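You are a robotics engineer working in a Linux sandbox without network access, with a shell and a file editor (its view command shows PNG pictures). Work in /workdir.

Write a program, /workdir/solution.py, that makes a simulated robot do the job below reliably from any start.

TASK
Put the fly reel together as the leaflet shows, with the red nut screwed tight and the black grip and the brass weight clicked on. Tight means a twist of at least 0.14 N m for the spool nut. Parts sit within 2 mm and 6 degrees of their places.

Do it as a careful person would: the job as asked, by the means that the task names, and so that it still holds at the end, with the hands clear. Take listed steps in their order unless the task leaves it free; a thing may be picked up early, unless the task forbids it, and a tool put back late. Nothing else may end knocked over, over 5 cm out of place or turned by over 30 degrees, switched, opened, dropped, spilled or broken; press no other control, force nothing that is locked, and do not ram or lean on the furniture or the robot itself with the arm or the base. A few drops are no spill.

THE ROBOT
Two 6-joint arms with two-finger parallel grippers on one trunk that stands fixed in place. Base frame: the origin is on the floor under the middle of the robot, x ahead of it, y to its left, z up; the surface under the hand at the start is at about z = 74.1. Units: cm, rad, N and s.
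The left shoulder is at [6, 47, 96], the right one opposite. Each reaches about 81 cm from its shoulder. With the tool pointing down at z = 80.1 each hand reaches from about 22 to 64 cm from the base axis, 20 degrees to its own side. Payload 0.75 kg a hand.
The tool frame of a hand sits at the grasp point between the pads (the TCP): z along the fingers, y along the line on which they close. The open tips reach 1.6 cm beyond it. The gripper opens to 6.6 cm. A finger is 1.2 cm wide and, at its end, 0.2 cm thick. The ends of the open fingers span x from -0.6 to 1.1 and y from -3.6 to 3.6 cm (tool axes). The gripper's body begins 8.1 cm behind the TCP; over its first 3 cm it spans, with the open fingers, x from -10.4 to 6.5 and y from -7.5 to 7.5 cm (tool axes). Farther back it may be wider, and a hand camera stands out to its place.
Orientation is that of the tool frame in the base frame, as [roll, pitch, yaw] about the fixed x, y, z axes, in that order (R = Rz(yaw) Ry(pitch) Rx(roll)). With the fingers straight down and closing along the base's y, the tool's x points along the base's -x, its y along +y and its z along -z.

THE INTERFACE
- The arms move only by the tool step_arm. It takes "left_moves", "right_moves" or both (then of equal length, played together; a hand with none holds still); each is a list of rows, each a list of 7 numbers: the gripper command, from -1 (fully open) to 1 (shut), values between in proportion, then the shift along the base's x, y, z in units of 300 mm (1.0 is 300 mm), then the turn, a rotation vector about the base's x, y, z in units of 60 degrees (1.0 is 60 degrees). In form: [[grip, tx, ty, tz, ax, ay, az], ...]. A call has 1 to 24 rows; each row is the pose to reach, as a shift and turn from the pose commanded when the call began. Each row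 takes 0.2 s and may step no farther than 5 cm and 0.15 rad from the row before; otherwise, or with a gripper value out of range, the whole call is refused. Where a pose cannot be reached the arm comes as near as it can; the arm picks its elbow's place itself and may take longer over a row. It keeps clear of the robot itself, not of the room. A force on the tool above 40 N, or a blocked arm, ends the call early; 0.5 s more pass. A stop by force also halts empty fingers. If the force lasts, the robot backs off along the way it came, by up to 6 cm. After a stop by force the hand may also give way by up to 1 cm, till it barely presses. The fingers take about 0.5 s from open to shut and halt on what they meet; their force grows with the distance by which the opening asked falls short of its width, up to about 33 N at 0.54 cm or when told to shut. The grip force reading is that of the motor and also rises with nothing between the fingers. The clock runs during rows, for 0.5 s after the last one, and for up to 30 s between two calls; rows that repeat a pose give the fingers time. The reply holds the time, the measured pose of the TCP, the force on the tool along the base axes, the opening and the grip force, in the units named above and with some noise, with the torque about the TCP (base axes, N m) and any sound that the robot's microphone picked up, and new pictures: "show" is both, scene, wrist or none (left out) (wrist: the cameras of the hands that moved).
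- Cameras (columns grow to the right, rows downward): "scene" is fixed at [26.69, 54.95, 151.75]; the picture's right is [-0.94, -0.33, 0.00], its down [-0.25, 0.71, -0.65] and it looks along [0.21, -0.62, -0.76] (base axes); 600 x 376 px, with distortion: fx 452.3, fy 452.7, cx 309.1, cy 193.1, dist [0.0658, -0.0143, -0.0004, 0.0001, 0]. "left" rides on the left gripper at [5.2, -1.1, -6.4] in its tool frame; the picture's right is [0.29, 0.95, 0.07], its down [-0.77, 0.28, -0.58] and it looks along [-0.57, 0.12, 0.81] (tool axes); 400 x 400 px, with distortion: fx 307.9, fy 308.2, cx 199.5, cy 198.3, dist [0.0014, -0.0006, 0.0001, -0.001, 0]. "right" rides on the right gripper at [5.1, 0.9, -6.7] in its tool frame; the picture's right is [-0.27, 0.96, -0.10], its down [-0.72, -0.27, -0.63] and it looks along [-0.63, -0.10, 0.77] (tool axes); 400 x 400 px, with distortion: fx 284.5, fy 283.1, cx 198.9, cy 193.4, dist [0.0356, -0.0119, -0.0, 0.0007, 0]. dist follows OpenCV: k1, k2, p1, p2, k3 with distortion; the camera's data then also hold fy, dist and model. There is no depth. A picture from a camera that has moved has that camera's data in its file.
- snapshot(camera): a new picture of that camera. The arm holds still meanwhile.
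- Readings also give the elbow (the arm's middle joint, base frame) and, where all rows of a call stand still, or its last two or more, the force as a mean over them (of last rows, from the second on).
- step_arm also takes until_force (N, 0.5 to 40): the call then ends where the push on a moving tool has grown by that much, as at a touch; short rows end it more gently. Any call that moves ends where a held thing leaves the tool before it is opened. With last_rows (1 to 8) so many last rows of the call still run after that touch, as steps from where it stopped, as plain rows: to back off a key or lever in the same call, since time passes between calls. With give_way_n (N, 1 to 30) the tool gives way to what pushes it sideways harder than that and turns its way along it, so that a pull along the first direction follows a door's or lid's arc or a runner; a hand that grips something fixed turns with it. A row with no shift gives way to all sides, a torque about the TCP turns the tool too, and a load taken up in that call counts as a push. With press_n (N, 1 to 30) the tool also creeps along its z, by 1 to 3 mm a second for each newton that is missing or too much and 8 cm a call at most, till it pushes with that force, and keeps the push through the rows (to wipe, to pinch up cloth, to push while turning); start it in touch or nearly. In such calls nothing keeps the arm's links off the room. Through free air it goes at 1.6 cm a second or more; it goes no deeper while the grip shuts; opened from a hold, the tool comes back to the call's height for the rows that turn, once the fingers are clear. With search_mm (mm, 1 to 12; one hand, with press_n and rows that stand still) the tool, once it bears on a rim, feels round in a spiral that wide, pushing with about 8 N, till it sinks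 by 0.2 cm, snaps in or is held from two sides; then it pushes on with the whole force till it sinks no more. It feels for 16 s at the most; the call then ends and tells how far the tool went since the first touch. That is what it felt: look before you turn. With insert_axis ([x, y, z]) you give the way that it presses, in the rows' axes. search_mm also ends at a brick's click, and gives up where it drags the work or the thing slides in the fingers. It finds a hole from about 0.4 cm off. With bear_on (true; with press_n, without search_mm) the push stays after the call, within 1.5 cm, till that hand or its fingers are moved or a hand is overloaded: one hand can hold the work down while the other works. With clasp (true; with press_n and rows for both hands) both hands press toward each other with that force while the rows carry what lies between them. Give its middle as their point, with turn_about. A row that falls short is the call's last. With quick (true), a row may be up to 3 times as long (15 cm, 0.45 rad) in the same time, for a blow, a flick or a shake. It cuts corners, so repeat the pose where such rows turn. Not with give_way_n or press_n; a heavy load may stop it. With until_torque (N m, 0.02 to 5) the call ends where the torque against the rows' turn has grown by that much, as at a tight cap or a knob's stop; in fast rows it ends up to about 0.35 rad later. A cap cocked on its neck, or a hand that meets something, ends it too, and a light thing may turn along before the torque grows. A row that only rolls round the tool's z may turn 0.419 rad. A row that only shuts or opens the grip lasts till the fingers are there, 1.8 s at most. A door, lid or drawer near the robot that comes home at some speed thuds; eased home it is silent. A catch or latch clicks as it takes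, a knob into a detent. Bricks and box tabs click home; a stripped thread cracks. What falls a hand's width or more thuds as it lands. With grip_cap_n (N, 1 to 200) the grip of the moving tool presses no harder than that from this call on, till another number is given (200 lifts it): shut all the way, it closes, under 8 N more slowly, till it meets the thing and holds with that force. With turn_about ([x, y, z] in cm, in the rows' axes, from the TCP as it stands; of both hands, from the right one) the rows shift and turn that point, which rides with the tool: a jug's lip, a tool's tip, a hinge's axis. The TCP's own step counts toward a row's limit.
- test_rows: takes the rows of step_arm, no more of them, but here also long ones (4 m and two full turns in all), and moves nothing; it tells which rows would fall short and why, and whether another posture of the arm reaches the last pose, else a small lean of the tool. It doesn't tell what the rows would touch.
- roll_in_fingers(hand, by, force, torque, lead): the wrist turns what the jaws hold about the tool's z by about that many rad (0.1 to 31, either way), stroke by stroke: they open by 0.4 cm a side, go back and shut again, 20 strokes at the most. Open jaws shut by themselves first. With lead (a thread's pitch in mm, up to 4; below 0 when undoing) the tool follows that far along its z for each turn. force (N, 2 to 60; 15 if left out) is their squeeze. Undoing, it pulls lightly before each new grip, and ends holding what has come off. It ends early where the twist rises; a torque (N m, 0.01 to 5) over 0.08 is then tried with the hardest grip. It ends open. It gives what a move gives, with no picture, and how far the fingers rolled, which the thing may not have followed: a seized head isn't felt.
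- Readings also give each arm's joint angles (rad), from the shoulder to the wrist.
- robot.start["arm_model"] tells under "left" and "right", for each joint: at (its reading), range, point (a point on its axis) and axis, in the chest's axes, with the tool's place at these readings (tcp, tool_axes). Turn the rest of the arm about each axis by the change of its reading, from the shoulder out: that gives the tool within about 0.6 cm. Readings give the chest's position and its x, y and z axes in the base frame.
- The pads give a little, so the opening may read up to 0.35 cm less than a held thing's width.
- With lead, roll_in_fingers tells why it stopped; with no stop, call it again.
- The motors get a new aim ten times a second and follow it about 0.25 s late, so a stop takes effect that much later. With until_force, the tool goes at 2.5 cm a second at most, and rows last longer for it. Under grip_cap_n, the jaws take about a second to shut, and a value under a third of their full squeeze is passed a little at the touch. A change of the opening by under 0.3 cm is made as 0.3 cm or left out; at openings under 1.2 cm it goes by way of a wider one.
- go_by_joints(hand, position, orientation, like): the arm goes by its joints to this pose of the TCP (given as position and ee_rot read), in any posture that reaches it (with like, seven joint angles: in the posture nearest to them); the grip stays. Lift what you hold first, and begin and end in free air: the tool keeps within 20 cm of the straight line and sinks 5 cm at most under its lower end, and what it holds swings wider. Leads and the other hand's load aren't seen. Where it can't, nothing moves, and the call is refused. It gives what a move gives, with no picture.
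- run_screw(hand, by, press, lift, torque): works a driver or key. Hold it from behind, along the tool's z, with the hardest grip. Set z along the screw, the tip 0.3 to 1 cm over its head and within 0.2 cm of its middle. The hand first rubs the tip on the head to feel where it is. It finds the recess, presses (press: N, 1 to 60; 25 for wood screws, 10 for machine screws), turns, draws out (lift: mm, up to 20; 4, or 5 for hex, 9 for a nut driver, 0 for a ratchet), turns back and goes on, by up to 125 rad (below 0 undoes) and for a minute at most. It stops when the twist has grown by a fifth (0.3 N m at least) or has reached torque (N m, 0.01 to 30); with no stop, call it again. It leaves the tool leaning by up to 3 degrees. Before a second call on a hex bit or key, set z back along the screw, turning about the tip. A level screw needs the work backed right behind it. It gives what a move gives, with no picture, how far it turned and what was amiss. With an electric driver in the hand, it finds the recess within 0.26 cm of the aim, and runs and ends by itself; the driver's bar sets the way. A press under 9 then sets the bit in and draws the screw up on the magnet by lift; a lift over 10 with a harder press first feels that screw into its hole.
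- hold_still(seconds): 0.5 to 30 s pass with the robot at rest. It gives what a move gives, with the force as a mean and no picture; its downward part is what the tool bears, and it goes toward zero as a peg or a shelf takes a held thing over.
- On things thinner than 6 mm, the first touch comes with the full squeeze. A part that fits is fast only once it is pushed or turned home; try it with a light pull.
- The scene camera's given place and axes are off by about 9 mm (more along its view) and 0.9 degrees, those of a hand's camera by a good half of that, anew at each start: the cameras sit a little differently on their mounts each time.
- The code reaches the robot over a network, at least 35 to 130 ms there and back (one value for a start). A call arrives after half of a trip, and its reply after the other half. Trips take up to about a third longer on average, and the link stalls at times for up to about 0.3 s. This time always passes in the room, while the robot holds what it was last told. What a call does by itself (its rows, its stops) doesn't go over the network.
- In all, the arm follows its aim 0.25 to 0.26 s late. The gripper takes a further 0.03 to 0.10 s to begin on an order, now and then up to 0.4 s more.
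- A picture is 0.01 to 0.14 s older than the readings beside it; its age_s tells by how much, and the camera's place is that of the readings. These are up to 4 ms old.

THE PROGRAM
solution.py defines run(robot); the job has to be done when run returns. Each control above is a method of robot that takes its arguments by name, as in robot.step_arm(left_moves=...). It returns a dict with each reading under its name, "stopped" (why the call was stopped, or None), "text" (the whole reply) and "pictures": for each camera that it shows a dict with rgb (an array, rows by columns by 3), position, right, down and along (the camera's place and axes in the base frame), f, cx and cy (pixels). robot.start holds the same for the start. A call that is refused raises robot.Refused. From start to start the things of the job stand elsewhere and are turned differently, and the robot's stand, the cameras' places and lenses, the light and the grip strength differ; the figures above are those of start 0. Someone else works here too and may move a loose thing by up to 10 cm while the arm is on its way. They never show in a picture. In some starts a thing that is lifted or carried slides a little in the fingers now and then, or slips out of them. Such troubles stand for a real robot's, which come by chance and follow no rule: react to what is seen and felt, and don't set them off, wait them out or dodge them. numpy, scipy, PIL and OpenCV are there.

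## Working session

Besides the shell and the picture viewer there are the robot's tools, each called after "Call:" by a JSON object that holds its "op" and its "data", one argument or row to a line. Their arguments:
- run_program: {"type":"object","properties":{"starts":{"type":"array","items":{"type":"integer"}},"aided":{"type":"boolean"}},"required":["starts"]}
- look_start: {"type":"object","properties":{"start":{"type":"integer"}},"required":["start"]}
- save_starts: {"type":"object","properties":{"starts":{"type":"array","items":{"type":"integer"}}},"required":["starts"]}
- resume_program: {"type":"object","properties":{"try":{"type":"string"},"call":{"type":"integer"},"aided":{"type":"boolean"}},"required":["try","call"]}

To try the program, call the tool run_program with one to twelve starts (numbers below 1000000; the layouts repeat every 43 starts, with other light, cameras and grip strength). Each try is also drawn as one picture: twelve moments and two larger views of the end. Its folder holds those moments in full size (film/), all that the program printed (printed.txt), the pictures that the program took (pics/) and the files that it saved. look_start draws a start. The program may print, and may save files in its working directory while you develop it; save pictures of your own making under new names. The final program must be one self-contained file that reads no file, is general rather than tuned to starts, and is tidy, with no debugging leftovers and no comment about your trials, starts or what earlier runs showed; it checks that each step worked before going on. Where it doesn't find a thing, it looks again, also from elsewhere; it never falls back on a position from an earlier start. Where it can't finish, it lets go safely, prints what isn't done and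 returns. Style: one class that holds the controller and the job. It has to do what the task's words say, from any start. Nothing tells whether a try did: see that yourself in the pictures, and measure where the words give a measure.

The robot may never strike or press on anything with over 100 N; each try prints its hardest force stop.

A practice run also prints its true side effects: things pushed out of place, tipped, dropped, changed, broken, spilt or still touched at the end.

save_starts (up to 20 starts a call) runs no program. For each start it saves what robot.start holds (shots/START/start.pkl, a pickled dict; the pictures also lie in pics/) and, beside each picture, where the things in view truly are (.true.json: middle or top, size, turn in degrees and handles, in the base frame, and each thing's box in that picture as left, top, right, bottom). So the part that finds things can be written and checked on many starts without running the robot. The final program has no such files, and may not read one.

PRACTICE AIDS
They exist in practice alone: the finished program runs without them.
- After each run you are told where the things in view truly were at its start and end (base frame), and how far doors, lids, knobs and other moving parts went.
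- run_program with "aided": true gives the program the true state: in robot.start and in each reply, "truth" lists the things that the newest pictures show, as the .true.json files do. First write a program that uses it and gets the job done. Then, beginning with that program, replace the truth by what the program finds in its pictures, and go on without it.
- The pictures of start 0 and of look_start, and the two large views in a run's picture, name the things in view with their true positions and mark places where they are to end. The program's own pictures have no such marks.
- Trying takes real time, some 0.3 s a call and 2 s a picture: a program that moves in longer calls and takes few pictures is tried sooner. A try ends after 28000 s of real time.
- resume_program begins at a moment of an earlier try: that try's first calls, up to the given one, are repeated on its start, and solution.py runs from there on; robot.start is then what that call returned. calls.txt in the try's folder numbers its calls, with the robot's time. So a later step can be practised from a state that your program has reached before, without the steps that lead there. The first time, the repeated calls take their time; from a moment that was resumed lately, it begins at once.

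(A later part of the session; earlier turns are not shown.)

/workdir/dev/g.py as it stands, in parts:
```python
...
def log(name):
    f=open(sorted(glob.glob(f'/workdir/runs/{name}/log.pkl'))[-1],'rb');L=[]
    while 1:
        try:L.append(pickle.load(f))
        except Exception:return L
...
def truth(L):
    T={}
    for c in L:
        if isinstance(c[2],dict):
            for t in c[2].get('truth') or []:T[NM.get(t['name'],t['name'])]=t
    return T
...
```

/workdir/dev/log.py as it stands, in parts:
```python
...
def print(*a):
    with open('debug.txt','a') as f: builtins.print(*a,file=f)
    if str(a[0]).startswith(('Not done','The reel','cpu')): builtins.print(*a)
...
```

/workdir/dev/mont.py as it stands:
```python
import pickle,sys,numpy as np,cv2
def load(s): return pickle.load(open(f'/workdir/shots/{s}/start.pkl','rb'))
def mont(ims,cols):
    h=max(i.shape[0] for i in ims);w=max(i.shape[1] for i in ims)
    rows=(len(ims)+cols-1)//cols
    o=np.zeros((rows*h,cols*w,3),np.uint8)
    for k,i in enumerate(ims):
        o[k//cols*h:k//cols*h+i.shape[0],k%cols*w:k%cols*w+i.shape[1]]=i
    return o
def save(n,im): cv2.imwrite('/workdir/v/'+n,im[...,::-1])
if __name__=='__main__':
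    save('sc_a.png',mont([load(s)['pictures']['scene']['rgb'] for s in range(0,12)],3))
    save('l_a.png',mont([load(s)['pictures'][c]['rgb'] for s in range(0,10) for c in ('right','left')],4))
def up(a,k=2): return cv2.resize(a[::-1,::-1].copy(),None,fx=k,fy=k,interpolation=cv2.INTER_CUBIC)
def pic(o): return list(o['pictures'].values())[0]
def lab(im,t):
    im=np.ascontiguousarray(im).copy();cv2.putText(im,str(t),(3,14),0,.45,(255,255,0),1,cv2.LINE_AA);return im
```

```bash
cd /workdir/dev && cat g.py w3.py show2.py vd.py; cat ../src/20_vision.py
```

```text
import glob,pickle,sys,time
exec(compile(''.join(open(f).read() for f in sorted(glob.glob('/workdir/src/*.py'))),'/workdir/solution.py','exec'))
np.set_printoptions(precision=2,suppress=True,linewidth=200)
from mont import *
def log(name):
    f=open(sorted(glob.glob(f'/workdir/runs/{name}/log.pkl'))[-1],'rb');L=[]
    while 1:
        try:L.append(pickle.load(f))
        except Exception:return L
NM={'reel frame':'frame','cork washer':'washer','click gear':'gear','ball bearing':'bearing','line spool':'spool','spool nut':'nut','crank grip':'grip','counterweight':'weight','washer rest':'rest','rubber work mat':'mat','fly reel leaflet':'leaflet'}
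def truth(L):
    T={}
    for c in L:
        if isinstance(c[2],dict):
            for t in c[2].get('truth') or []:T[NM.get(t['name'],t['name'])]=t
    return T
def pics(L): return [(i,c[2]) for i,c in enumerate(L) if i and isinstance(c[2],dict) and c[2].get('pictures')]
QUIET=[0]
KEPT=[0]
def DEBUG(*a,keep=None,check=None,state=None):
    if keep is not None:KEPT[0]=keep
    elif not QUIET[0]:print('  ',*[('%.2f'%x if isinstance(x,(float,np.floating)) else x) for x in a])
class Fake:
    def __init__(s,L):s.start=L[0][2]
def job(name):
    L=log(name);j=ReelJob(Fake(L));S=[]
    for i,o in pics(L):
        j.reply=o;s=j.shot(list(o['pictures'])[0]);s['i']=i;s['truth']={NM.get(t['name']):t for t in o.get('truth') or []};S.append(s)
    return j,S,L
def draw(V,sh,T,k=3,r=100):
    ims=[]
    for s in V:
        uv=trace(s,sh,T,2)[1]
        if not len(uv):continue
        u=np.round((uv.min(0)+uv.max(0))/2)-.5;im=cv2.resize(np.clip(cv2.getRectSubPix(s['rgb'],(r,r),tuple(u))*1.2,0,255).astype(np.uint8),None,fx=k,fy=k,interpolation=cv2.INTER_CUBIC)
        for p in (uv-u+r/2)*k-.5:cv2.circle(im,tuple(np.round(p).astype(int)),int(k>2),(0,255,255),-1)
        ims.append(lab(im[::-1,::-1],s.get('i','')))
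    return ims
STARTS=['018_start22','018_start38']+['019_start%d'%s for s in(0,5,7,10,14,17,18,23,28,30,32,36)]
def pick(all=None):
    a=sys.argv[1:];all=all or STARTS
    if a in(['A'],['B']):QUIET[0]=1;return all[a==['B']::2]
    QUIET[0]=not a
    return a or all
def checks(name):
    f=open(f'/workdir/runs/{name}/checks.pkl','rb');L=[]
    while 1:
        try:L.append(pickle.load(f)[1])
        except Exception:return L
def restored(name,n=0):
    L=log(name);j=ReelJob(Fake(L));fs=sorted(glob.glob(f'/workdir/runs/{name}/state_*.pkl'),key=lambda f:int(f.split('_')[-1][:-4]))
    f=([f for f in fs if int(f.split('_')[-1][:-4])<=n] or fs[:1])[-1];j.__dict__.update(pickle.load(open(f,'rb')));return j,L
def shots_before(j,L,n,k):
    S=[]
    for i,o in [p for p in pics(L) if p[0]<=n][-k:]:
        j.reply=o;S.append(dict(j.shot(list(o['pictures'])[0]),i=i,truth={NM.get(t['name']):t for t in o.get('truth') or []}))
    return S
def states(name):
    f=open(f'/workdir/runs/{name}/states.pkl','rb');S={}
    while 1:
        try:n,d=pickle.load(f);S[n]=d
        except Exception:return S
def at(L,S,n):
    import copy
    j=ReelJob(Fake(L));j.__dict__.update(copy.deepcopy(S[n]));j.shapes={**j.shapes,**SHAPES};j.reply=L[n][2];return j
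def true_err(L,n,name,P):
    for m in range(n,max(n-4,0),-1):
        for t in (L[m][2].get('truth') if isinstance(L[m][2],dict) else None) or []:
            if NM.get(t['name'])==name:return point(P,0,.75*(name=='frame'),SHAPES[name]['height']/2)-t['centre'],t
    return None,None
RUNS=['024_start0','024_start5']+['025_start%d'%s for s in (7,10,14,17,22,28)]
from g import *
R=sys.argv[1];L=log(R);last={}
for i,c in enumerate(L):
    o=c[2]
    for t in (o.get('truth') if isinstance(o,dict) else None) or []:
        n=NM.get(t['name'])
        if n in sys.argv[2:] and (n not in last or norm(np.subtract(t['centre'],last[n]))>.15):last[n]=t['centre'];print(i,n,t['centre'],t['yaw'],t['tilt'],o['time_s'],c[3][-6:-2],list(o.get('pictures',[])))
from g import *
# usage: show2.py run calls...   (wrist pictures of those calls)
L=log(sys.argv[1]);ims=[]
for a in sys.argv[2:]:
    lo,hi=(list(map(int,a.split('-')))*2)[:2]
    for i,o in pics(L):
        if lo<=i<=hi:ims.append(lab(pic(o)['rgb'],i))
save('s.png',mont(ims,min(4,len(ims))))
# verdict of aided runs from the last truth
from g import *
for d in sorted(sum([glob.glob('/workdir/runs/%s*/states.pkl'%p) for p in sys.argv[1:]],[])):
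    R=d.split('/')[-2];L=log(R);T=truth(L);D=open(f'/workdir/runs/{R}/debug.txt').read()
    if len(L)<100:continue
    f=T['frame'];F=pose(about(2,np.radians(f['yaw'])),f['centre'])@shift(0,-.75,0)
    want=dict(washer=(0,-2.33),gear=(0,-1.88),bearing=(0,-1.03),spool=(0,.55),nut=(0,2.85),grip=(3.6,2.27),weight=(-3.6,1.45))
    e={n:norm(point(inv(F),*T[n]['centre'])-(x,0,z)) for n,(x,z) in want.items()}
    M=[c[2][[k for k in c[1] if k.endswith('moves')][0][:-6]+'_moment'][2] for c in L if 'stroke' in c[3] and isinstance(c[2],dict)]
    Fm=max(norm(c[2][h+'_contact_force']) for c in L if isinstance(c[2],dict) and 'left_contact_force' in c[2] for h in HANDS)
    heard=[l.split('heard:')[1].strip(" ']\n") for l in D.split('\n') if 'heard:' in l]
    print(R,' '.join('%s%.2f/%d'%(n[:2],e[n],T[n]['tilt']) for n in want),'yaw%d'%(T['spool']['yaw']-f['yaw']),'Mz run %.2f last'%np.median(M),np.sort(M)[-3:],'F%.0f'%Fm,heard,'setbacks',D.count('Setback'))
# ---------------------------------------------------------------- outlines in pictures

def project(view, points):
    """Pixels of points given in the camera's axes."""
    depth = np.maximum(points[..., 2], 0.3)
    x, y = np.clip(points[..., 0] / depth, -1.3, 1.3), np.clip(points[..., 1] / depth, -1.3, 1.3)
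    k1, k2, p1, p2, k3 = view["dist"]
    r = x * x + y * y
    gain = 1 + r * (k1 + r * (k2 + r * k3))
    return np.stack([view["f"] * (x * gain + 2 * p1 * x * y + p2 * (r + 2 * x * x)) + view["cx"],
                     view["fy"] * (y * gain + p1 * (r + 2 * y * y) + 2 * p2 * x * y) + view["cy"]], -1)


def sight_lines(view, pixels):
    lens = np.array([[view["f"], 0, view["cx"]], [0, view["fy"], view["cy"]], [0, 0, 1.0]])
    flat = cv2.undistortPoints(np.asarray(pixels, float).reshape(-1, 1, 2), lens, np.array(view["dist"], float))
    return np.c_[flat[:, 0], np.ones(len(flat))]


def at_pixels(image, pixels):
    return image[tuple((pixels[..., 1 - i] + 0.5).astype(int).clip(0, image.shape[i] - 1) for i in (0, 1))]


def edge_field(image, blur, floor):
    """Edge direction as a doubled angle, with a strength that levels off at one and is low for soft shading."""
    fine, coarse = (cv2.GaussianBlur(image, (0, 0), size * blur) for size in (1, 2.5))
    slope, shading = (cv2.Sobel(smooth, -1, 1, 0) + 1j * cv2.Sobel(smooth, -1, 0, 1) for smooth in (fine, coarse))
    field = (slope ** 2).sum(2) + 1e-6
    sharp = ((slope - shading) * slope.conj()).real.sum(2).clip(0) / np.abs(field) ** 0.5 * 20 / (coarse.mean(2) + 60)
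    return (field / np.abs(field) * sharp ** 2 / (sharp ** 2 + floor ** 2)).astype(np.complex64)


def prepared(rgb):
    """What the work on edges needs of a picture."""
    image = cv2.GaussianBlur(rgb.astype(np.float32), (0, 0), 0.6)
    grain = np.median(norm(np.diff(image, axis=0), axis=2)) + 0.1
    return dict(image=image, field=edge_field(image, 1.2, 1.3), grain=grain)


def suited(views, shape, place):
    """For a toothed part, the views made so coarse that its rim shows as a smooth one."""
    def coarse(view):
        size = np.rint(np.multiply(view["clear"].shape[::-1], min(norm(point(view["camera"] - place)) / 34, 1)))
        scale, size = size[0] / view["clear"].shape[1], tuple(size.astype(int).tolist())
        rgb, clear = (cv2.resize(view[key].astype(np.float32), size, interpolation=cv2.INTER_AREA)
                      for key in ("rgb", "clear"))
        view = dict(view, **prepared(rgb), clear=clear > 0.99, f=view["f"] * scale, fy=view["fy"] * scale,
                    cx=(view["cx"] + 0.5) * scale - 0.5, cy=(view["cy"] + 0.5) * scale - 0.5)
        return dict(view, field=view["field"] * view["clear"])

    return [coarse(view) for view in views] if shape.get("toothed") else views


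def blocked(points, eye, tubes):
    """Whether the line from each point to the eye passes through one of the tubes."""
    out = np.zeros(len(points), bool)
    way = eye - points
    climb = np.where(np.abs(way[:, 2]) < 1e-6, 1e-6, way[:, 2])
    for x, y, inner, outer, foot, top in tubes:
        ends = np.sort([(foot + 0.02 - points[:, 2]) / climb, (top - 0.02 - points[:, 2]) / climb], axis=0)
        first, last = np.clip(ends, 0, 1)
        start = points[:, :2] - (x, y)
        closest = -(start * way[:, :2]).sum(1) / ((way[:, :2] ** 2).sum(1) + 1e-9)
        near, *far = (norm(start + way[:, :2] * t[:, None], axis=1)
                      for t in (np.clip(closest, first, last), first, last))
        out |= (last > first) & (near < outer - 0.01) & (np.maximum(*far) > inner + 0.01)
    return out


def outline(shape, eye, step):
    """Points and tangents of the edges that show from the eye, all in the part's own axes."""
    points, tangents, lines = [], [], list(shape.get("lines", ()))

    def ring(x, y, radius, z, slopes=None):
        axes = about(2, np.linspace(0, 2 * np.pi, max(10, int(2 * np.pi * radius / step)), endpoint=False))
        if slopes:
            ahead = axes[..., 0] @ (eye - (x, y, z)) - radius
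            below, above = (rise * ahead - run * (eye[2] - z) for run, rise in slopes)
            axes = axes[below * above < 0]
        points.append((x, y, z) + radius * axes[..., 0])
        tangents.append(axes[..., 1])

    for x, y, radius, z in shape.get("rings", ()):
        ring(x, y, radius, z)
    for x, y, *profile in shape.get("flanks", ()):
        away, slopes = eye[:2] - (x, y), np.diff(profile, axis=0).tolist()
        for i, (run, rise) in enumerate(slopes):
            radius, z = profile[i]
            if i:
                ring(x, y, radius, z, slopes[i - 1:i + 1])
            grazing = (radius + run / rise * (eye[2] - z)) / (norm(away) + 1e-6)
            for angle in heading(away) + np.arccos([grazing] * 2) * (-1, 1) if abs(grazing) < 1 else ():
                lines.append([(x + r * np.cos(angle), y + r * np.sin(angle), z) for r, z in profile[i:i + 2]])
    for start, end in np.array(lines, float):
        count = int(norm(np.cross(end - start, eye - start)) / norm(eye - start) / step) + 1
        points.append(start + np.outer(np.arange(count) + 0.5, end - start) / count)
        tangents.append(np.tile((end - start) / norm(end - start), (count, 1)))
    points, tangents = np.vstack(points), np.vstack(tangents)
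    shown = ~blocked(points, eye, shape.get("solid", ()))
    return points[shown], tangents[shown]


def trace(view, shape, place, spacing=2.5):
    """The outline of a thing in a view: its points in the room, pixels, normals, and the share in sight."""
    eye, seen = point(view["camera"]), inv(view["camera"]) @ place
    own, tangents = outline(shape, point(inv(seen)), spacing * norm(point(seen)) / view["f"])
    points, pixels = carry(place, own), project(view, carry(seen, own))
    along = project(view, carry(seen, own + 0.01 * tangents)) - pixels
    normals = along[:, ::-1] * (1, -1) / (norm(along, axis=1)[:, None] + 1e-9)
    clear = at_pixels(view["clear"], pixels)
    for other, spot in view["around"]:
        if other is not shape and clear.any() and norm(point(spot - place)) < 20:
            clear &= ~blocked(carry(inv(spot), points), point(inv(spot), *eye), other["solid"])
    return points[clear], pixels[clear], normals[clear], clear.sum() / max(len(clear), 1)


def agreement(view, pixels, normals):
    """How well the picture's edges run along an outline, from 0 for not at all to 1."""
    return (at_pixels(view["field"], pixels) @ (normals @ (1, -1j)) ** 2).real / (len(normals) + 2)


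def nearest_edges(view, pixels, normals, reach):
    """For each pixel the best colour edge across it, and how distinct that is, from 0 to 1."""
    steps = np.arange(-reach - 3.5, reach + 3.51, 0.5)
    spots = (pixels[:, None] + normals[:, None] * steps[:, None]).astype(np.float32)
    along = (normals[:, None, ::-1] * (1, -1)).astype(np.float32)
    colours = sum(cv2.remap(view["image"], spots + side * along, None, cv2.INTER_CUBIC,
                            borderMode=cv2.BORDER_REPLICATE) for side in (-1, 0, 1)) / 3
    shading = norm(colours[:, 12:] - colours[:, :-12], axis=2) / 7
    slope = beyond(norm(colours[:, 7:-5] - colours[:, 5:-7], axis=2), shading)
    before, peak, after = slope[:, :-2], slope[:, 1:-1], slope[:, 2:]
    distinct = (peak >= np.maximum(before, after)) * peak ** 2 / (peak ** 2 + (2.3 * view["grain"]) ** 2)
    merit = distinct * peak ** 0.4 / (1 + (steps[7:-7] / reach) ** 2)
    best = (np.arange(len(pixels)), merit.argmax(1))
    bend = np.minimum(before[best] - 2 * peak[best] + after[best], -1e-6)
    offset = steps[7:-7][best[1]] + 0.25 * (before[best] - after[best]) / bend
    return pixels + normals * offset[:, None], distinct[best]


def refine(shape, place, views, doubt, axes=np.eye(3), reaches=(5, 3, 2, 1.5)):
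    """Fit a pose to the edges in the views; doubt is its spread along and about the given axes."""
    moved, prior = np.zeros(6), np.diag(1 / np.square(doubt))
    pivot = pose(axes, middle(shape, place))
    for reach in reaches:
        matches, trust = [], []
        for view in views:
            points, pixels, normals, _ = trace(view, shape, pivot @ nudge(moved) @ inv(pivot) @ place)
            if len(points):
                edges, distinct = nearest_edges(view, pixels, normals, reach)
                matches.append((view, carry(inv(pivot @ nudge(moved)), points), edges, normals))
                trust += list(0.3 * distinct ** 2)
        for _ in range(4 if matches else 0):
            trials = pivot @ np.array([nudge(moved + step) for step in 1e-4 * np.eye(7, 6)])
            misses = np.hstack([((project(view, carry(inv(view["camera"]) @ trials, points)) - edges) * normals).sum(-1)
                                for view, points, edges, normals in matches])
            slopes = (misses[:6] - misses[6]) / 1e-4
            weighted = trust * slopes / (1 + (misses[6] / (0.35 * reach)) ** 2)
            moved -= np.linalg.solve(weighted @ slopes.T + prior, weighted @ misses[6] + prior @ moved)
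    return pivot @ nudge(moved) @ inv(pivot) @ place


def slide(shape, place, views, offsets=np.zeros((1, 3))):
    """The best agreement of a thing's outline with the views over some shifts, and the pose that has it."""
    total, shares = np.zeros(len(offsets)), 0.02
    for view in views:
        points, pixels, normals, share = trace(view, shape, place)
        few = slice(None, None, len(points) // max(160, 30000 // len(offsets)) + 1)
        moves = project(view, carry(inv(view["camera"]), points[few] + 0.01 * np.eye(3)[:, None])) - pixels[few]
        total += share * agreement(view, pixels[few] + np.tensordot(100 * offsets, moves, 1), normals[few])
        shares += share
    return total.max() / shares, shift(*offsets[total.argmax()]) @ place


def match(shape, place, views, reach, depth, tilt=0.02, turn=False):
    """Seek a thing up to `reach` aside and `depth` higher or lower, if asked in any turn; gives agreement and pose."""
    views = suited(views, shape, place)
    rays = [point(view["camera"]) - middle(shape, place) for view in views]
    step, ray = 0.006 * norm(rays, axis=1).min(), np.mean(rays, axis=0)
    offsets = grid(spread(reach, step), spread(reach, step), spread(depth, 0.4)) @ [(1, 0, 0), (0, 1, 0), ray / ray[2]]
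    doubt = (0.5, 0.5, depth + 0.008, tilt, tilt, 0.2)
    twins = 2 if lying(place) else 12 if turn and "through" not in shape else 0
    yaws = np.arange(0, 2 * np.pi / twins, 0.131) if twins else [0]
    rough = [slide(shape, start, views, offsets) for start in turned(place, about(2, yaws), middle(shape, place))]
    rough.sort(key=lambda fit: -fit[0])
    place = best_of(slide(shape, refine(shape, start, views, doubt), views) for _, start in rough[:2])[1]
    if lying(place):
        alike = [refine(shape, turned(place, about(2, np.pi), middle(shape, place)), views, doubt)]
    else:
        alike = [place @ pose(about(2, 2 * np.pi * i / twins)) for i in range(1, twins)]
    place = max([place, *alike], key=lambda twin: evidence(shape, twin, views))
    return slide(shape, refine(shape, place, views, doubt, reaches=(3, 2, 1.5)), views)


def evidence(shape, place, views):
    """How much more of a thing's outline the views show than chance would."""
    traces = [(view, *trace(view, shape, place)[1:]) for view in views]
    return sum(share * (agreement(view, pixels, normals) - 0.2) for view, pixels, normals, share in traces)


def colours_round(place, radius, views):
    """The logarithms of the colours that the views show along a circle."""
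    circle = carry(place, about(2, np.arange(12) * np.pi / 6) @ (radius, 0, 0))
    pixels = [at_pixels(view["image"], project(view, carry(inv(view["camera"]), circle))) for view in views]
    return np.log(np.vstack(pixels) + 8)


def tint(place, radius, views):
    """The colour along a circle, as log(red / green) and log(green / blue)."""
    return np.median(-np.diff(colours_round(place, radius, views), axis=1), axis=0)


def hollowness(shape, place, views):
    """How much darker the middle of a standing part's upper end is than the rest of it."""
    end = place @ shift(z=shape["height"] * (place[2, 2] > 0))
    rim, centre = (np.median(colours_round(end, radius, views)[:, 0]) for radius in (0.78 * shape["radius"], 0.12))
    return rim - centre


def off_colour(name, place, views):
    colour = tint(place @ shift(z=0.55 * SHAPES[name]["height"]), 0.5 * SHAPES[name]["radius"], views)
    return norm(colour - np.clip(colour, *TINTS[name]))


def attitudes(shape, foot):
    """The poses in which a part can rest on a point, each with its rarity: upright, on its head, on its side."""
    tall = shape["height"] > 2 * shape["radius"]
    poses = [(0.1 * tall, shift(*foot))]
    if not shape.get("through", True):
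        poses.append((0.3, shift(*foot) @ pose(about(0, np.pi), (0, 0, shape["height"]))))
    if shape["radius"] < 1.5:
        profile = shape["flanks"][0][2:]
        (thin, _), (thick, at) = profile[0], max(profile)
        axis = about(1, np.pi / 2 - (thick - thin) / max(at, 1))
        poses.append((0.1 - 0.1 * tall, shift(*foot) @ pose(axis, (-shape["height"] / 2, 0, thin))))
    return poses


def print_marks(views):
    """Points in the room for small marks that two views both show."""
    finder, found, points = cv2.SIFT_create(500), [], [np.zeros((0, 3))]
    for view in views:
        marks, looks = finder.detectAndCompute(view["rgb"][..., 1].copy(), view["clear"].astype(np.uint8))
        if len(marks) > 5:
            rays = sight_lines(view, [mark.pt for mark in marks]) @ view["camera"][:3, :3].T
            found.append((point(view["camera"]), rays / norm(rays, axis=1)[:, None], looks))
    for (eye, rays, looks), (other_eye, other_rays, other_looks) in itertools.combinations(found, 2):
        pairs = [(one.queryIdx, one.trainIdx) for one, two in cv2.BFMatcher().knnMatch(looks, other_looks, k=2)
                 if one.distance < 0.7 * two.distance]
        if pairs:
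            ray, other = (side[list(index)] for side, index in zip((rays, other_rays), zip(*pairs)))
            across = np.cross(ray, other)
            sine = norm(across, axis=1) + 1e-9
            length = (np.cross(other_eye - eye, other) * across).sum(1) / sine ** 2
            good = (sine > 0.12) & (length > 5) & (np.abs(across @ (other_eye - eye)) < 0.4 * sine)
            points.append((eye + length[:, None] * ray)[good])
    return np.vstack(points)


def top_view(views, z):
    """Colours and edges of the level plane at a height, and where it shows, as maps of the cells of AREA."""
    def cast(view, cells):
        eye, local = point(view["camera"]), carry(inv(view["camera"]), np.insert(cells, 2, z, axis=2))
        pixels = project(view, local.astype(np.float32)).astype(np.float32)
        shown = at_pixels(view["clear"], pixels) & (local[..., 2] > 5)
        shown &= cells[..., 0] + (eye[0] - cells[..., 0]) * (TRUNK_TOP - z) / (eye[2] - z) > TRUNK_FRONT
        return pixels, shown, ((eye[2] - z) / norm(local, axis=-1)) ** 4

    size = AREA.shape[:2]
    colours, total = np.full((*size, 3), 0.02, np.float32), np.full(size, 1e-4, np.float32)
    field = np.zeros(size, np.complex64)
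    for view in views:
        extent = np.nonzero(cast(view, AREA[::8, ::8])[1])
        if len(extent[0]):
            part = tuple(slice(max(8 * cells.min() - 16, 0), 8 * cells.max() + 16) for cells in extent)
            pixels, shown, weight = cast(view, AREA[part])
            weight *= cv2.erode(shown.astype(np.float32), np.ones((7, 7)))
            image = cv2.remap(view["image"], pixels, None, cv2.INTER_LINEAR)
            colours[part] += weight[..., None] * image
            field[part] += weight * edge_field(image, 1.0, 1.8)
            total[part] += weight
    return colours / total[..., None], field / (total + 0.03), total > 0.01


def echo(field, points, tangents, blur):
    """For each cell of a map, how well its edges run along a flat outline that is set down there."""
    cells = np.rint(points[:, :2] / CELL).astype(int)
    size = np.abs(cells).max()
    stamp = np.zeros((2 * size + 1,) * 2, complex)
    np.add.at(stamp, tuple(cells.T[::-1] + size), -(tangents[:, 0] + 1j * tangents[:, 1]) ** 2 / len(cells))
    total = sum(cv2.filter2D(part(field).astype(np.float32), -1, part(stamp).astype(np.float32),
                             borderType=cv2.BORDER_CONSTANT) for part in (np.real, np.imag))
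    return cv2.GaussianBlur(total, (0, 0), blur / CELL)


def peaks(scores, count):
    """The highest local maxima of a map, as (score, x and y)."""
    tops = scores >= cv2.dilate(scores, np.ones((17, 17)))
    best = np.argsort(-scores[tops])[:count]
    return list(zip(scores[tops][best], AREA[tops][best]))


def greenest(views, z):
    """Where the green frame stands on a level, by its colour alone."""
    red, green, blue = np.moveaxis(top_view(views, z + 0.8)[0], -1, 0)
    share = np.clip((green - np.maximum(red, (red + blue) / 2)) / (green + 10) - 0.15, 0, 0.15) * (blue > 0.8 * red)
    return shift(*peaks(cv2.GaussianBlur(share, (0, 0), 3 / CELL), 1)[0][1], z)


def likeness(name, colours, field, shown):
    """For each cell of a top view, how much it looks like the middle of a part."""
    radius, circle = SHAPES[name]["radius"], about(2, np.arange(100) * np.pi / 50)
    colour = -np.diff(np.log(cv2.GaussianBlur(colours, (0, 0), 0.35 * radius / CELL) + 8), axis=2)
    scores = echo(field, radius * circle[..., 0], circle[..., 1], 0.12)
    if name == "grip":
        dark = cv2.morphologyEx(np.log(colours.mean(2) + 8), cv2.MORPH_BLACKHAT, np.ones((25, 25)))
        dark = cv2.morphologyEx(dark.clip(0, 1), cv2.MORPH_TOPHAT, np.ones((25, 25)))
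        dark *= cv2.erode(shown.astype(np.uint8), np.ones((9, 9)), borderValue=0)
        scores = 0.5 * scores + cv2.GaussianBlur(dark, (0, 0), 0.5 / CELL)
    return scores - norm(colour - np.clip(colour, *TINTS[name]), axis=2)


def pins_told_apart(place, views):
    """The spool's pose with the yellower pin, the brass one, on its -x side."""
    return max(place, place @ pose(about(2, np.pi)), key=lambda twin: tint(twin @ shift(-3.6, 0, 2.4), 0.5, views)[1])
```

```bash
cd /workdir/dev && python w3.py 031_start25 frame grip | head -20; echo; python w3.py 030_start25 frame grip | head -30; python - <<'E'
from g import *
for R in '031_start25','030_start25':
    L=log(R)
    for i in range(19,28):
        o=L[i][2];print(R,i,o['time_s'],o['left_position'],o['right_position'],L[i][3][-5:-2],list(o.get('pictures',[])))
    T=truth(L[:2]);print({k:(v['centre'],v.get('yaw')) for k,v in T.items()})
E
ls ../runs | grep start25; ls ../runs/031_start25 ../runs/031_start25/film
```

```text
0 frame [46.1, 4.9, 77.0] -89.0 0 0.0 [] ['scene', 'right', 'left']
0 grip [32.5, 1.8, 74.9] -85.0 86 0.0 [] ['scene', 'right', 'left']
24 frame [46.4, -3.1, 77.0] -96.0 0 53.0 ['survey', 'look_from', 'travel', 'follow'] []
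24 grip [28.7, -10.5, 0.8] -141.0 98 53.0 ['survey', 'look_from', 'travel', 'follow'] []
25 grip [28.8, -9.7, 0.6] -124.0 85 55.2 ['survey', 'look_from', 'travel', 'follow'] ['right']
127 frame [46.4, -3.1, 80.7] -96.0 0 380.0 ['move', 'pick', 'line', 'follow'] []
128 frame [38.8, -6.8, 80.8] -96.0 0 381.7 ['move', 'set_down', 'travel', 'follow'] ['right']
129 frame [38.9, -6.7, 77.7] -96.0 0 383.5 ['move', 'set_down', 'line', 'follow'] []
131 frame [38.8, -6.6, 77.2] -96.0 0 385.8 ['set_down', 'lower', 'line', 'follow'] []
133 frame [38.9, -6.6, 77.0] -96.0 0 387.9 ['set_down', 'lower', 'line', 'follow'] []
227 frame [39.0, -6.8, 77.0] -96.0 0 586.7 ['thread', 'lower', 'line', 'follow'] []
390 frame [39.1, -6.6, 77.1] -96.0 0 970.0 ['put_on', 'release', 'line', 'follow'] []
480 frame [39.0, -6.7, 77.0] -95.0 0 1157.8 ['thread', 'lower', 'line', 'follow'] []
562 frame [39.0, -6.8, 77.5] -95.0 0 1320.5 ['start_nut', 'caught', 'line', 'follow'] ['right']
563 frame [39.0, -6.7, 77.0] -95.0 0 1321.8 ['start_nut', 'caught', 'line', 'follow'] []
610 frame [38.9, -6.9, 77.0] -96.0 0 1410.2 ['fit', 'tighten', 'grasp', 'set_jaws'] []
651 frame [38.7, -7.0, 77.0] -96.0 0 1482.8 ['tighten', 'stroke', 'twist', 'follow'] []
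683 frame [38.6, -7.2, 77.0] -97.0 0 1539.4 ['tighten', 'stroke', 'twist', 'follow'] []
701 frame [38.4, -7.3, 77.0] -106.0 0 1565.8 ['tighten', 'stroke', 'twist', 'follow'] []

0 frame [46.1, 4.9, 77.0] -89.0 0 0.0 [] ['scene', 'right', 'left']
0 grip [32.5, 1.8, 74.9] -85.0 86 0.0 [] ['scene', 'right', 'left']
55 grip [27.3, 0.1, 74.6] -134.0 85 178.3 ['place_frame', 'move', 'pick', 'grasp'] []
56 frame [46.0, 4.9, 80.7] -89.0 0 179.9 ['place_frame', 'move', 'pick', 'line'] []
56 grip [23.2, -15.2, 0.6] -168.0 85 179.9 ['place_frame', 'move', 'pick', 'line'] []
57 frame [42.5, 8.6, 80.9] -89.0 0 181.1 ['place_frame', 'move', 'set_down', 'travel'] ['left']
58 frame [42.6, 8.8, 77.7] -89.0 0 182.9 ['place_frame', 'move', 'set_down', 'line'] []
59 frame [42.6, 8.8, 77.4] -89.0 0 183.8 ['move', 'set_down', 'lower', 'line'] []
60 frame [42.8, 8.6, 77.5] -88.0 1 184.8 ['move', 'set_down', 'lower', 'line'] []
61 frame [42.6, 8.8, 77.0] -89.0 0 185.9 ['move', 'set_down', 'lower', 'line'] []
87 frame [42.6, 8.6, 77.0] -88.0 0 237.8 ['fit', 'put_on', 'thread', 'circle'] []
124 frame [42.8, 8.6, 77.0] -88.0 0 290.0 ['put_on', 'thread', 'lower', 'line'] []
301 frame [42.9, 8.4, 77.0] -88.0 0 665.0 ['put_on', 'thread', 'lower', 'line'] []
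353 frame [42.7, 8.4, 77.0] -87.0 0 761.7 ['put_on', 'start_nut', 'stroke', 'twist'] []
363 frame [42.7, 8.4, 77.5] -87.0 0 778.2 ['put_on', 'start_nut', 'caught', 'line'] ['left']
364 frame [42.7, 8.5, 77.0] -87.0 0 779.5 ['put_on', 'start_nut', 'caught', 'line'] []
418 frame [42.5, 8.6, 77.0] -88.0 0 878.2 ['fit', 'tighten', 'stroke', 'twist'] []
498 frame [42.3, 8.6, 77.0] -99.0 0 1017.6 ['fit', 'tighten', 'stroke', 'twist'] []
031_start25 19 33.8 [38.02, 40.03, 102.14] [34.17, -1.3, 96.49] ['look_from', 'travel', 'follow'] ['right']
031_start25 20 35.6 [38.02, 40.03, 102.14] [29.24, -1.35, 96.23] ['look_from', 'travel', 'follow'] ['right']
031_start25 21 37.6 [38.02, 40.03, 102.14] [29.37, -16.36, 96.49] ['look_from', 'travel', 'follow'] ['right']
031_start25 22 39.3 [38.02, 40.04, 102.14] [40.89, -16.51, 96.9] ['look_from', 'travel', 'follow'] ['right']
031_start25 23 47.4 [38.02, 40.04, 102.14] [42.02, 2.65, 88.5] ['look_from', 'travel', 'follow'] ['right']
031_start25 24 53.0 [38.02, 40.04, 102.14] [43.08, 1.19, 87.67] ['look_from', 'travel', 'follow'] []
031_start25 25 55.2 [38.02, 40.04, 102.14] [43.4, -1.03, 87.62] ['look_from', 'travel', 'follow'] ['right']
031_start25 26 61.2 [38.02, 40.04, 102.14] [42.24, -4.37, 87.46] ['look_from', 'travel', 'follow'] []
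031_start25 27 66.0 [38.02, 40.04, 102.14] [40.66, -6.9, 87.95] ['look_from', 'travel', 'follow'] []
{'frame': ([46.1, 4.9, 77.0], -89.0), 'washer': ([49.9, 23.1, 75.8], 81.0), 'gear': ([43.7, 23.3, 75.8], -108.0), 'bearing': ([57.5, 3.4, 74.7], -173.0), 'spool': ([38.8, -20.7, 76.2], 24.0), 'nut': ([56.9, -18.2, 74.8], 53.0), 'grip': ([32.5, 1.8, 74.9], -85.0), 'weight': ([32.3, 7.8, 74.7], 51.0), 'rest': ([43.8, 22.8, 74.8], -87.0), 'mat': ([44.8, 4.9, 73.9], -89.0)}
030_start25 19 33.7 [38.04, 40.01, 102.08] [34.22, -1.29, 96.5] ['scan', 'look_from', 'travel'] ['right']
030_start25 20 35.5 [38.04, 40.01, 102.08] [29.23, -1.33, 96.2] ['scan', 'look_from', 'travel'] ['right']
030_start25 21 37.6 [38.04, 40.01, 102.08] [29.39, -16.39, 96.44] ['scan', 'look_from', 'travel'] ['right']
030_start25 22 39.2 [38.04, 40.01, 102.08] [40.8, -16.6, 96.9] ['scan', 'look_from', 'travel'] ['right']
030_start25 23 45.8 [38.04, 40.02, 102.08] [42.02, 2.68, 88.52] ['survey', 'look_from', 'travel'] ['right']
030_start25 24 51.2 [38.04, 40.01, 102.08] [43.07, 1.21, 87.69] ['survey', 'look_from', 'travel'] []
030_start25 25 53.4 [38.04, 40.01, 102.08] [43.3, -1.04, 87.63] ['survey', 'look_from', 'travel'] ['right']
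030_start25 26 59.2 [38.03, 40.02, 102.08] [40.83, -2.83, 85.81] ['survey', 'look_from', 'travel'] []
030_start25 27 61.4 [38.03, 40.02, 102.08] [40.07, -3.5, 85.08] ['survey', 'look_from', 'travel'] ['right']
{'frame': ([46.1, 4.9, 77.0], -89.0), 'washer': ([49.9, 23.1, 75.8], 81.0), 'gear': ([43.7, 23.3, 75.8], -108.0), 'bearing': ([57.5, 3.4, 74.7], -173.0), 'spool': ([38.8, -20.7, 76.2], 24.0), 'nut': ([56.9, -18.2, 74.8], 53.0), 'grip': ([32.5, 1.8, 74.9], -85.0), 'weight': ([32.3, 7.8, 74.7], 51.0), 'rest': ([43.8, 22.8, 74.8], -87.0), 'mat': ([44.8, 4.9, 73.9], -89.0)}
030_start25
031_start25
../runs/031_start25:
calls.txt
checks.pkl
debug.txt
film
film.png
log.pkl
pics
printed.txt
solution.py
state_121.pkl
state_176.pkl
state_246.pkl
state_417.pkl
state_492.pkl
state_708.pkl
states.pkl

../runs/031_start25/film:
00_0s.png
01_47s.png
02_135s.png
03_236s.png
04_384s.png
05_590s.png
06_962s.png
07_1186s.png
08_1460s.png
09_1807s.png
10_2473s.png
11_2835s.png
```

```bash
cd /workdir/dev && grep -v " lower " ../runs/031_start36/debug.txt | sed -n '/===== bearing/,$p' | cut -c1-200 | head -80; python w3.py 031_start36 bearing | head -40
```

```text
143 ===== bearing t 353.00 cpu 76.03
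145 locate bearing 0.58 | TRUE bearing [ 0.44  0.29 -0.25] tilt 0/0
145 plan bearing 5.72 left [37.22 22.47 75.1 ] [-0.   -0.01 -1.  ] [32.4  -2.97 77.14] [ 0.  0. -1.]
147 track bearing 0.61 [1.] [ 0.05 -0.13  0.  ] | TRUE bearing [ 0.49  0.16 -0.25] tilt 0/0
148 track bearing 0.62 [1. 1.] [0.01 0.04 0.  ] | TRUE bearing [ 0.5   0.2  -0.25] tilt 0/0
149 track bearing 0.71 [1. 1.] [0.01 0.02 0.  ] | TRUE bearing [ 0.52  0.22 -0.25] tilt 0/0
149 pick [ 0.02 -0.05 -0.1 ]
150 grasp bearing 1.63 28.60
TESTDROP bearing [38.68 13.06 80.44]
Setback: test drop.
158 track frame 0.73 [0.97 1.  ] [ 0.03 -0.01  0.03] | TRUE frame [0.4  0.21 0.02] tilt 0/0 dyaw 0
161 track frame 0.73 [0.99 0.96 0.98] [-0.03 -0.01 -0.07] | TRUE frame [ 0.37  0.2  -0.06] tilt 0/0 dyaw 0
161 gauge bearing -0.48 [-0.12 -0.39  1.45] [-0.26  1.25] [0.13 0.21 0.04] | TRUE bearing [ -6.17 -15.71   2.09] tilt 1/0
180 leaflet 340 372
180 mat 0.44
180 rest 0.56
180 spool [[0.74, 0.82, 31.46, -19.7, 75.43, 1.0]]
180 | TRUE spool [ 0.46  0.2  -0.07] tilt 1/0 dyaw -0
180 nut [[0.72, 0.6, 19.94, -11.18, 74.2, 1.0]]
180 | TRUE nut [0.34 0.22 0.1 ] tilt 0/0
180 weight [[0.45, 0.43, 38.57, 12.86, 74.38, -1.0], [0.44, 0.43, 38.56, 12.86, 74.38, -1.0], [0.3, 0.41, 18.88, -32.84, 73.72, 1.0]]
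180 | TRUE weight [20.17 45.86  0.68] tilt 180/0
180 bearing [[0.47, 0.49, 40.53, -15.7, 75.34, 1.0], [0.3, 0.23, 40.68, -15.82, 73.81, 0.01]]
180 | TRUE bearing [  2.43 -28.3    0.74] tilt 0/0
180 grip [[0.58, 0.02, 23.64, 19.96, 74.01, 0.07], [0.5, 0.04, 23.72, 20.19, 74.78, 0.07]]
180 | TRUE grip [-16.56  35.76  -0.69] tilt 86/0
182 locate bearing 0.42 | TRUE bearing [  2.6  -28.24   0.58] tilt 0/0
182 plan bearing 5.15 right [ 40.42 -15.64  76.54] [-0. -0. -1.] [32.04 -3.26 77.09] [-0. -0. -1.]
183 track bearing 0.43 [1.] [ 0.08 -0.03  0.  ] | TRUE bearing [  2.68 -28.27   0.58] tilt 0/0
184 track bearing 0.43 [1. 1.] [-0.15  0.02  0.  ] | TRUE bearing [  2.52 -28.25   0.59] tilt 0/0
185 track bearing 0.42 [1. 1.] [-0.03  0.    0.  ] | TRUE bearing [  2.49 -28.25   0.59] tilt 0/0
187 pick [-0.09 -0.12 -0.08]
188 grasp bearing 1.63 29.40
190 inspect bearing [ 0.31  0.2   0.17 -0.02] [0. 0. 0.] [ 0.05 -0.04  0.  ] | TRUE bearing [ -5.69 -16.13   7.94] tilt 0/0
190 track frame 0.71 [0.45] [ 0.02  0.   -0.01] | TRUE frame [ 0.39  0.21 -0.06] tilt 0/0 dyaw 0
191 inspect bearing [0.28 0.18 0.16 0.02] [0.01 0.   0.01] [ 0.05 -0.04  0.  ] | TRUE bearing [ -5.83 -16.01   5.85] tilt 1/0
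191 track frame 0.71 [0.4] [-0.03 -0.04  0.03] | TRUE frame [ 0.35  0.17 -0.03] tilt 0/0 dyaw 0
203 track frame 0.74 [0.39] [ 0.06  0.17 -0.03] | TRUE frame [ 0.41  0.13 -0.06] tilt 0/0 dyaw 0
204 track frame 0.72 [0.4] [ 0.02  0.02 -0.43] | TRUE frame [ 0.41  0.13 -0.04] tilt 0/0 dyaw 0
206 inspect bearing [ 0.24  0.12  0.13 -0.12] [-0.01 -0.01 -0.01] [ 0.02 -0.06  0.  ] | TRUE bearing [ -5.85 -15.91   7.09] tilt 0/0
206 track frame 0.71 [0.42] [-0.03 -0.03  0.  ] | TRUE frame [ 0.38  0.2  -0.06] tilt 0/0 dyaw -0
207 inspect bearing [ 0.22  0.16  0.15 -0.01] [-0.02 -0.   -0.01] [ 0.05 -0.05  0.  ] | TRUE bearing [ -5.75 -15.73   6.06] tilt 0/0
207 track frame 0.72 [0.41] [0.03 0.01 0.02] | TRUE frame [ 0.41  0.21 -0.04] tilt 0/0 dyaw -0
218 track frame 0.74 [0.39] [0.02 0.16 0.01] | TRUE frame [ 0.33  0.15 -0.04] tilt 0/0 dyaw -0
219 track frame 0.73 [0.4] [-0.02  0.03 -0.45] | TRUE frame [ 0.43  0.17 -0.05] tilt 0/0 dyaw -0
Setback: the bearing does not go onto its peg.
225 inspect bearing [ 0.18  0.21  0.2  -0.03] [0.1  0.   0.07] [-0.04  0.    0.  ] | TRUE bearing [ -0.52 -24.04   3.22] tilt 0/0
235 track frame 0.75 [1.   0.99] [-0.07 -0.1  -0.06] | TRUE frame [ 0.36  0.16 -0.1 ] tilt 1/0 dyaw -0
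237 locate bearing 0.48 | TRUE bearing [ -0.58 -24.17   0.33] tilt 0/0
237 plan bearing 5.19 right [ 37.72 -11.37  76.28] [-0. -0. -1.] [32.5  -2.89 77.06] [ 0.  0. -1.]
238 track bearing 0.42 [1.] [0.12 0.1  0.  ] | TRUE bearing [ -0.46 -24.07   0.33] tilt 0/0
239 track bearing 0.39 [1. 1.] [ 0.01 -0.    0.  ] | TRUE bearing [ -0.46 -24.08   0.33] tilt 0/0
240 track bearing 0.32 [1. 1.] [0.12 0.03 0.  ] | TRUE bearing [ -0.34 -24.05   0.33] tilt 0/0
Setback: the bearing is not where it was.
246 track frame 0.78 [1. 1.] [ 0.01 -0.02  0.07] | TRUE frame [ 0.37  0.14 -0.03] tilt 0/0 dyaw -0
248 locate bearing 0.42 | TRUE bearing [ -0.57 -24.17   0.63] tilt 1/0
248 plan bearing 5.16 right [ 37.45 -11.29  76.58] [ 0.   -0.01 -1.  ] [32.24 -2.83 77.13] [-0.  0. -1.]
249 track bearing 0.43 [1.] [-0.05  0.    0.  ] | TRUE bearing [ -0.63 -24.17   0.63] tilt 1/0
250 track bearing 0.41 [1. 1.] [0.   0.01 0.  ] | TRUE bearing [ -0.62 -24.15   0.63] tilt 0/0
251 track bearing 0.35 [1. 1.] [0.   0.03 0.  ] | TRUE bearing [ -0.62 -24.12   0.63] tilt 0/0
Setback: the bearing is not where it was.
255 track frame 0.76 [1.   0.99] [-0.01  0.03  0.  ] | TRUE frame [ 0.36  0.17 -0.02] tilt 0/0 dyaw -0
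257 locate bearing 0.40 | TRUE bearing [ -0.61 -24.15   0.55] tilt 0/0
257 plan bearing 5.18 right [ 37.77 -11.55  76.5 ] [-0.  0. -1.] [32.59 -3.08 77.13] [ 0.  0. -1.]
258 track bearing 0.44 [1.] [ 0.09 -0.02  0.  ] | TRUE bearing [ -0.52 -24.16   0.55] tilt 0/0
259 track bearing 0.44 [1. 1.] [ 0.01 -0.02  0.  ] | TRUE bearing [ -0.51 -24.18   0.55] tilt 0/0
260 track bearing 0.35 [1. 1.] [ 0.04 -0.05 -0.  ] | TRUE bearing [ -0.47 -24.23   0.55] tilt 0/0
Setback: the bearing is not where it was.
266 track frame 0.80 [1. 1.] [ 0.01 -0.   -0.03] | TRUE frame [ 0.37  0.17 -0.05] tilt 0/0 dyaw -0
268 locate bearing 0.42 | TRUE bearing [ -0.6  -24.15   0.68] tilt 0/0
268 plan bearing 5.20 right [ 37.73 -11.42  76.63] [ 0.01  0.   -1.  ] [32.56 -2.94 77.1 ] [ 0.  0. -1.]
270 track bearing 0.43 [1.] [ 0.02 -0.01  0.  ] | TRUE bearing [ -0.59 -24.16   0.68] tilt 0/0
271 track bearing 0.45 [1. 1.] [-0.  0.  0.] | TRUE bearing [ -0.59 -24.16   0.68] tilt 1/0
272 track bearing 0.40 [1. 1.] [ 0.01 -0.01  0.  ] | TRUE bearing [ -0.58 -24.17   0.68] tilt 1/0
274 pick [-0.01 -0.07 -0.1 ]
275 grasp bearing 1.63 28.70
277 inspect bearing [ 0.24  0.09  0.05 -0.08] [ 0.03 -0.    0.02] [ 0.01 -0.01  0.  ] | TRUE bearing [ -5.89 -15.78   8.2 ] tilt 0/0
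277 track frame 0.82 [0.45] [-0.01  0.    0.04] | TRUE frame [ 0.36  0.17 -0.01] tilt 0/0 dyaw -0
278 inspect bearing [ 0.24  0.14  0.04 -0.09] [ 0.03 -0.    0.02] [-0.03 -0.02 -0.  ] | TRUE bearing [ -5.73 -15.61   6.42] tilt 0/0
278 track frame 0.82 [0.43] [ 0.02 -0.   -0.  ] | TRUE frame [ 0.37  0.17 -0.02] tilt 0/0 dyaw -0
0 bearing [36.7, 21.9, 74.0] 8.0 0 0.0 [] ['scene', 'right', 'left']
151 bearing [36.9, 21.9, 78.1] 8.0 0 373.1 ['fetch', 'pick', 'line', 'follow'] []
152 bearing [38.1, 12.7, 79.4] 8.0 0 374.4 ['put_on', 'fetch', 'travel', 'follow'] []
153 bearing [38.1, 12.6, 74.6] 8.0 0 375.5 ['put_on', 'fetch', 'travel', 'follow'] []
```

```bash
cd /workdir/dev && ls -t | head -30; grep -v " lower " ../runs/031_start19/debug.txt | sed -n '/===== gear/,$p' | cut -c1-200 | head -30; python w3.py 031_start19 gear | tail -5; grep -v " lower " ../runs/031_start9/debug.txt | sed -n '/===== washer/,$p' | cut -c1-200 | grep -i "washer" | head -30; python w3.py 031_start9 washer | tail -4
```

```text
vd.py
drop.py
e.py
h1.py
c1.py
r5.py
w1.py
w3.py
w6.py
w5.py
m2.py
m1.py
scans.pkl
m0.py
w4.py
n2.py
n1.py
w2.py
l1.py
f6.py
p1.py
f5.py
f4.py
r4.py
r3.py
f3.py
p2.py
t1.py
f2.py
f1.py
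121 ===== gear t 322.60 cpu 78.43
123 locate gear 0.70 | TRUE gear [-0.26  0.27 -0.02] tilt 0/0
123 plan gear 3.29 left [38.85 24.37 77.31] [ 0.  0. -1.] [39.79  8.3  77.01] [-0. -0. -1.]
124 track gear 0.67 [1.] [ 0.05 -0.02  0.  ] | TRUE gear [-0.21  0.26 -0.01] tilt 0/0
125 track gear 0.65 [1. 1.] [-0.02 -0.    0.  ] | TRUE gear [-0.23  0.25 -0.01] tilt 0/0
126 track gear 0.65 [1. 1.] [0.04 0.02 0.  ] | TRUE gear [-0.18  0.27 -0.01] tilt 0/0
128 pick [ 0.09 -0.11  0.06]
129 grasp gear 3.46 30.10
TESTDROP gear [40.61 13.37 83.39]
Setback: test drop.
138 track frame 0.68 [0.87 0.87] [-0.02  0.04 -0.  ] | TRUE frame [-0.2   0.26 -0.18] tilt 0/0 dyaw 0
141 track frame 0.66 [0.87 0.75 0.87] [ 0.02 -0.03  0.05] | TRUE frame [-0.18  0.22 -0.13] tilt 0/0 dyaw 0
141 gauge gear 0.17 [-0.26  0.15  0.25] [-0.1  -0.06] [0.26 0.29 0.12] | TRUE gear [-0.62 -4.52 -1.02] tilt 0/0
160 leaflet 220 250
160 mat 0.47
160 rest 0.59
160 spool [[0.74, 0.83, 37.2, -24.93, 76.43, 1.0]]
160 | TRUE spool [0.1  0.17 0.03] tilt 3/3 dyaw 1
160 gear [[0.29, 0.27, 30.44, 1.04, 75.47, 1.0], [0.32, 0.25, 31.06, 23.78, 74.22, 1.0], [0.31, 0.23, 31.03, 23.72, 74.76, 1.0]]
160 | TRUE gear [-10.36 -12.06  -1.13] tilt 0/0
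160 nut [[0.73, 0.72, 52.58, 5.69, 74.92, 1.0]]
160 | TRUE nut [-0.22  0.39 -0.18] tilt 0/0
160 weight [[0.71, 0.72, 41.76, -11.14, 74.92, 1.0]]
160 | TRUE weight [-0.04  0.26 -0.08] tilt 0/0
160 bearing [[0.68, 0.63, 40.92, 18.24, 74.82, 1.0], [0.49, 0.61, 40.92, 18.27, 74.91, 1.0]]
160 | TRUE bearing [-0.28  0.24 -0.18] tilt 0/0
160 grip [[0.45, 0.13, 27.11, -34.01, 75.75, 0.07], [0.45, 0.11, 27.21, -34.06, 75.16, 0.07], [0.34, 0.11, 25.94, -23.07, 74.76, 0.07]]
160 | TRUE grip [ -5.19 -35.01   0.55] tilt 86/86
162 locate gear 0.27 | TRUE gear [-10.21 -11.95  -1.06] tilt 0/0
182 leaflet 266 300
0 gear [39.4, 24.1, 76.1] -100.0 0 0.0 [] ['scene', 'right', 'left']
130 gear [39.4, 23.9, 80.1] -105.0 0 342.7 ['fetch', 'pick', 'line', 'follow'] []
131 gear [40.7, 13.1, 82.1] -105.0 0 344.1 ['put_on', 'fetch', 'travel', 'follow'] []
132 gear [40.8, 13.1, 76.6] -105.0 0 346.0 ['put_on', 'fetch', 'travel', 'follow'] []
85 ===== washer t 242.90 cpu 65.17
108 locate washer 0.80 | TRUE washer [ 0.71 -0.36 -0.11] tilt 0/0
108 plan washer 3.94 left [35.14 22.34 77.34] [-0.01 -0.   -1.  ] [39.66  8.62 76.69] [-0. -0. -1.]
109 track washer 0.90 [0.9] [-0.04  0.05  0.  ] | TRUE washer [ 0.67 -0.32 -0.11] tilt 1/0
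110 track washer 0.85 [0.89 1.  ] [ 0.01 -0.03 -0.  ] | TRUE washer [ 0.68 -0.35 -0.11] tilt 1/0
111 track washer 0.82 [1. 1.] [-0.02  0.    0.  ] | TRUE washer [ 0.66 -0.34 -0.11] tilt 1/0
112 grasp washer 4.46 25.10
TESTDROP washer [38.7  13.95 83.06]
123 gauge washer -0.34 [ 0.06 -0.01  3.17] [-0.86 -0.69] [ 0.16  0.   -0.03] | TRUE washer [ 1.73 -6.    1.79] tilt 1/50
142 washer [[0.3, 0.34, 34.77, 21.62, 74.98, 1.0], [0.3, 0.34, 34.89, 23.84, 74.97, 1.0], [0.28, 0.33, 34.68, 21.65, 75.07, 1.0]]
142 | TRUE washer [-3.43  7.12 -1.42] tilt 0/50
145 locate washer 0.20 | TRUE washer [-3.44  7.03 -2.02] tilt 0/50
164 washer [[0.27, 0.32, 34.72, 23.9, 74.71, 1.0], [0.29, 0.28, 35.16, 23.44, 74.89, 1.0], [0.28, 0.26, 32.81, -25.92, 74.32, 1.0]]
164 | TRUE washer [-3.48  9.4  -1.69] tilt 0/50
168 locate washer 0.18 | TRUE washer [-3.11  8.89 -1.13] tilt 0/50
188 washer [[0.25, 0.24, 32.82, -25.98, 74.25, 1.0], [0.26, 0.22, 52.58, -25.06, 74.28, 1.0], [0.26, 0.21, 49.36, 18.41, 74.41, 1.0]]
188 | TRUE washer [ -5.38 -40.48  -2.15] tilt 0/50
190 locate washer 0.04 | TRUE washer [ -5.4  -40.31  -2.51] tilt 0/50
Setback: the washer is nowhere to be seen.
198 gauge washer -0.32 [0.04 0.01 4.19] [0.1  2.14] [0.01 0.11 0.13] | TRUE washer [ 1.72 -5.91  2.75] tilt 2/50
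218 washer [[0.23, 0.25, 47.1, -25.38, 74.21, 1.0], [0.26, 0.22, 52.61, -25.12, 74.24, 1.0], [0.25, 0.2, 42.77, -25.44, 74.13, 1.0]]
218 | TRUE washer [  8.9  -39.88  -2.19] tilt 0/50
220 locate washer 0.20 | TRUE washer [  8.89 -39.93  -2.3 ] tilt 0/50
240 washer [[0.26, 0.21, 52.6, -25.08, 74.29, 1.0], [0.26, 0.21, 49.35, 18.42, 74.28, 1.0], [0.25, 0.21, 42.76, -25.46, 74.14, 1.0]]
240 | TRUE washer [ 14.4  -39.58  -2.11] tilt 0/50
242 locate washer 0.13 | TRUE washer [ 14.45 -39.71  -2.49] tilt 0/50
262 washer [[0.23, 0.25, 37.18, -25.7, 74.16, 1.0], [0.22, 0.24, 41.88, 32.9, 74.19, 1.0], [0.25, 0.21, 42.74, -25.42, 74.26, 1.0]]
262 | TRUE washer [ -1.02 -40.2   -2.24] tilt 0/50
264 locate washer 0.11 | TRUE washer [ -1.   -40.36  -2.56] tilt 0/50
Setback: the washer is nowhere to be seen.
0 washer [34.7, 22.7, 76.2] -84.0 0 0.0 [] ['scene', 'right', 'left']
113 washer [34.8, 22.7, 80.2] -84.0 0 300.9 ['fetch', 'pick', 'line', 'follow'] []
114 washer [38.3, 14.5, 81.9] -84.0 0 302.1 ['put_on', 'fetch', 'travel', 'follow'] []
115 washer [38.2, 14.5, 76.4] -87.0 50 304.6 ['put_on', 'fetch', 'travel', 'follow'] []
```

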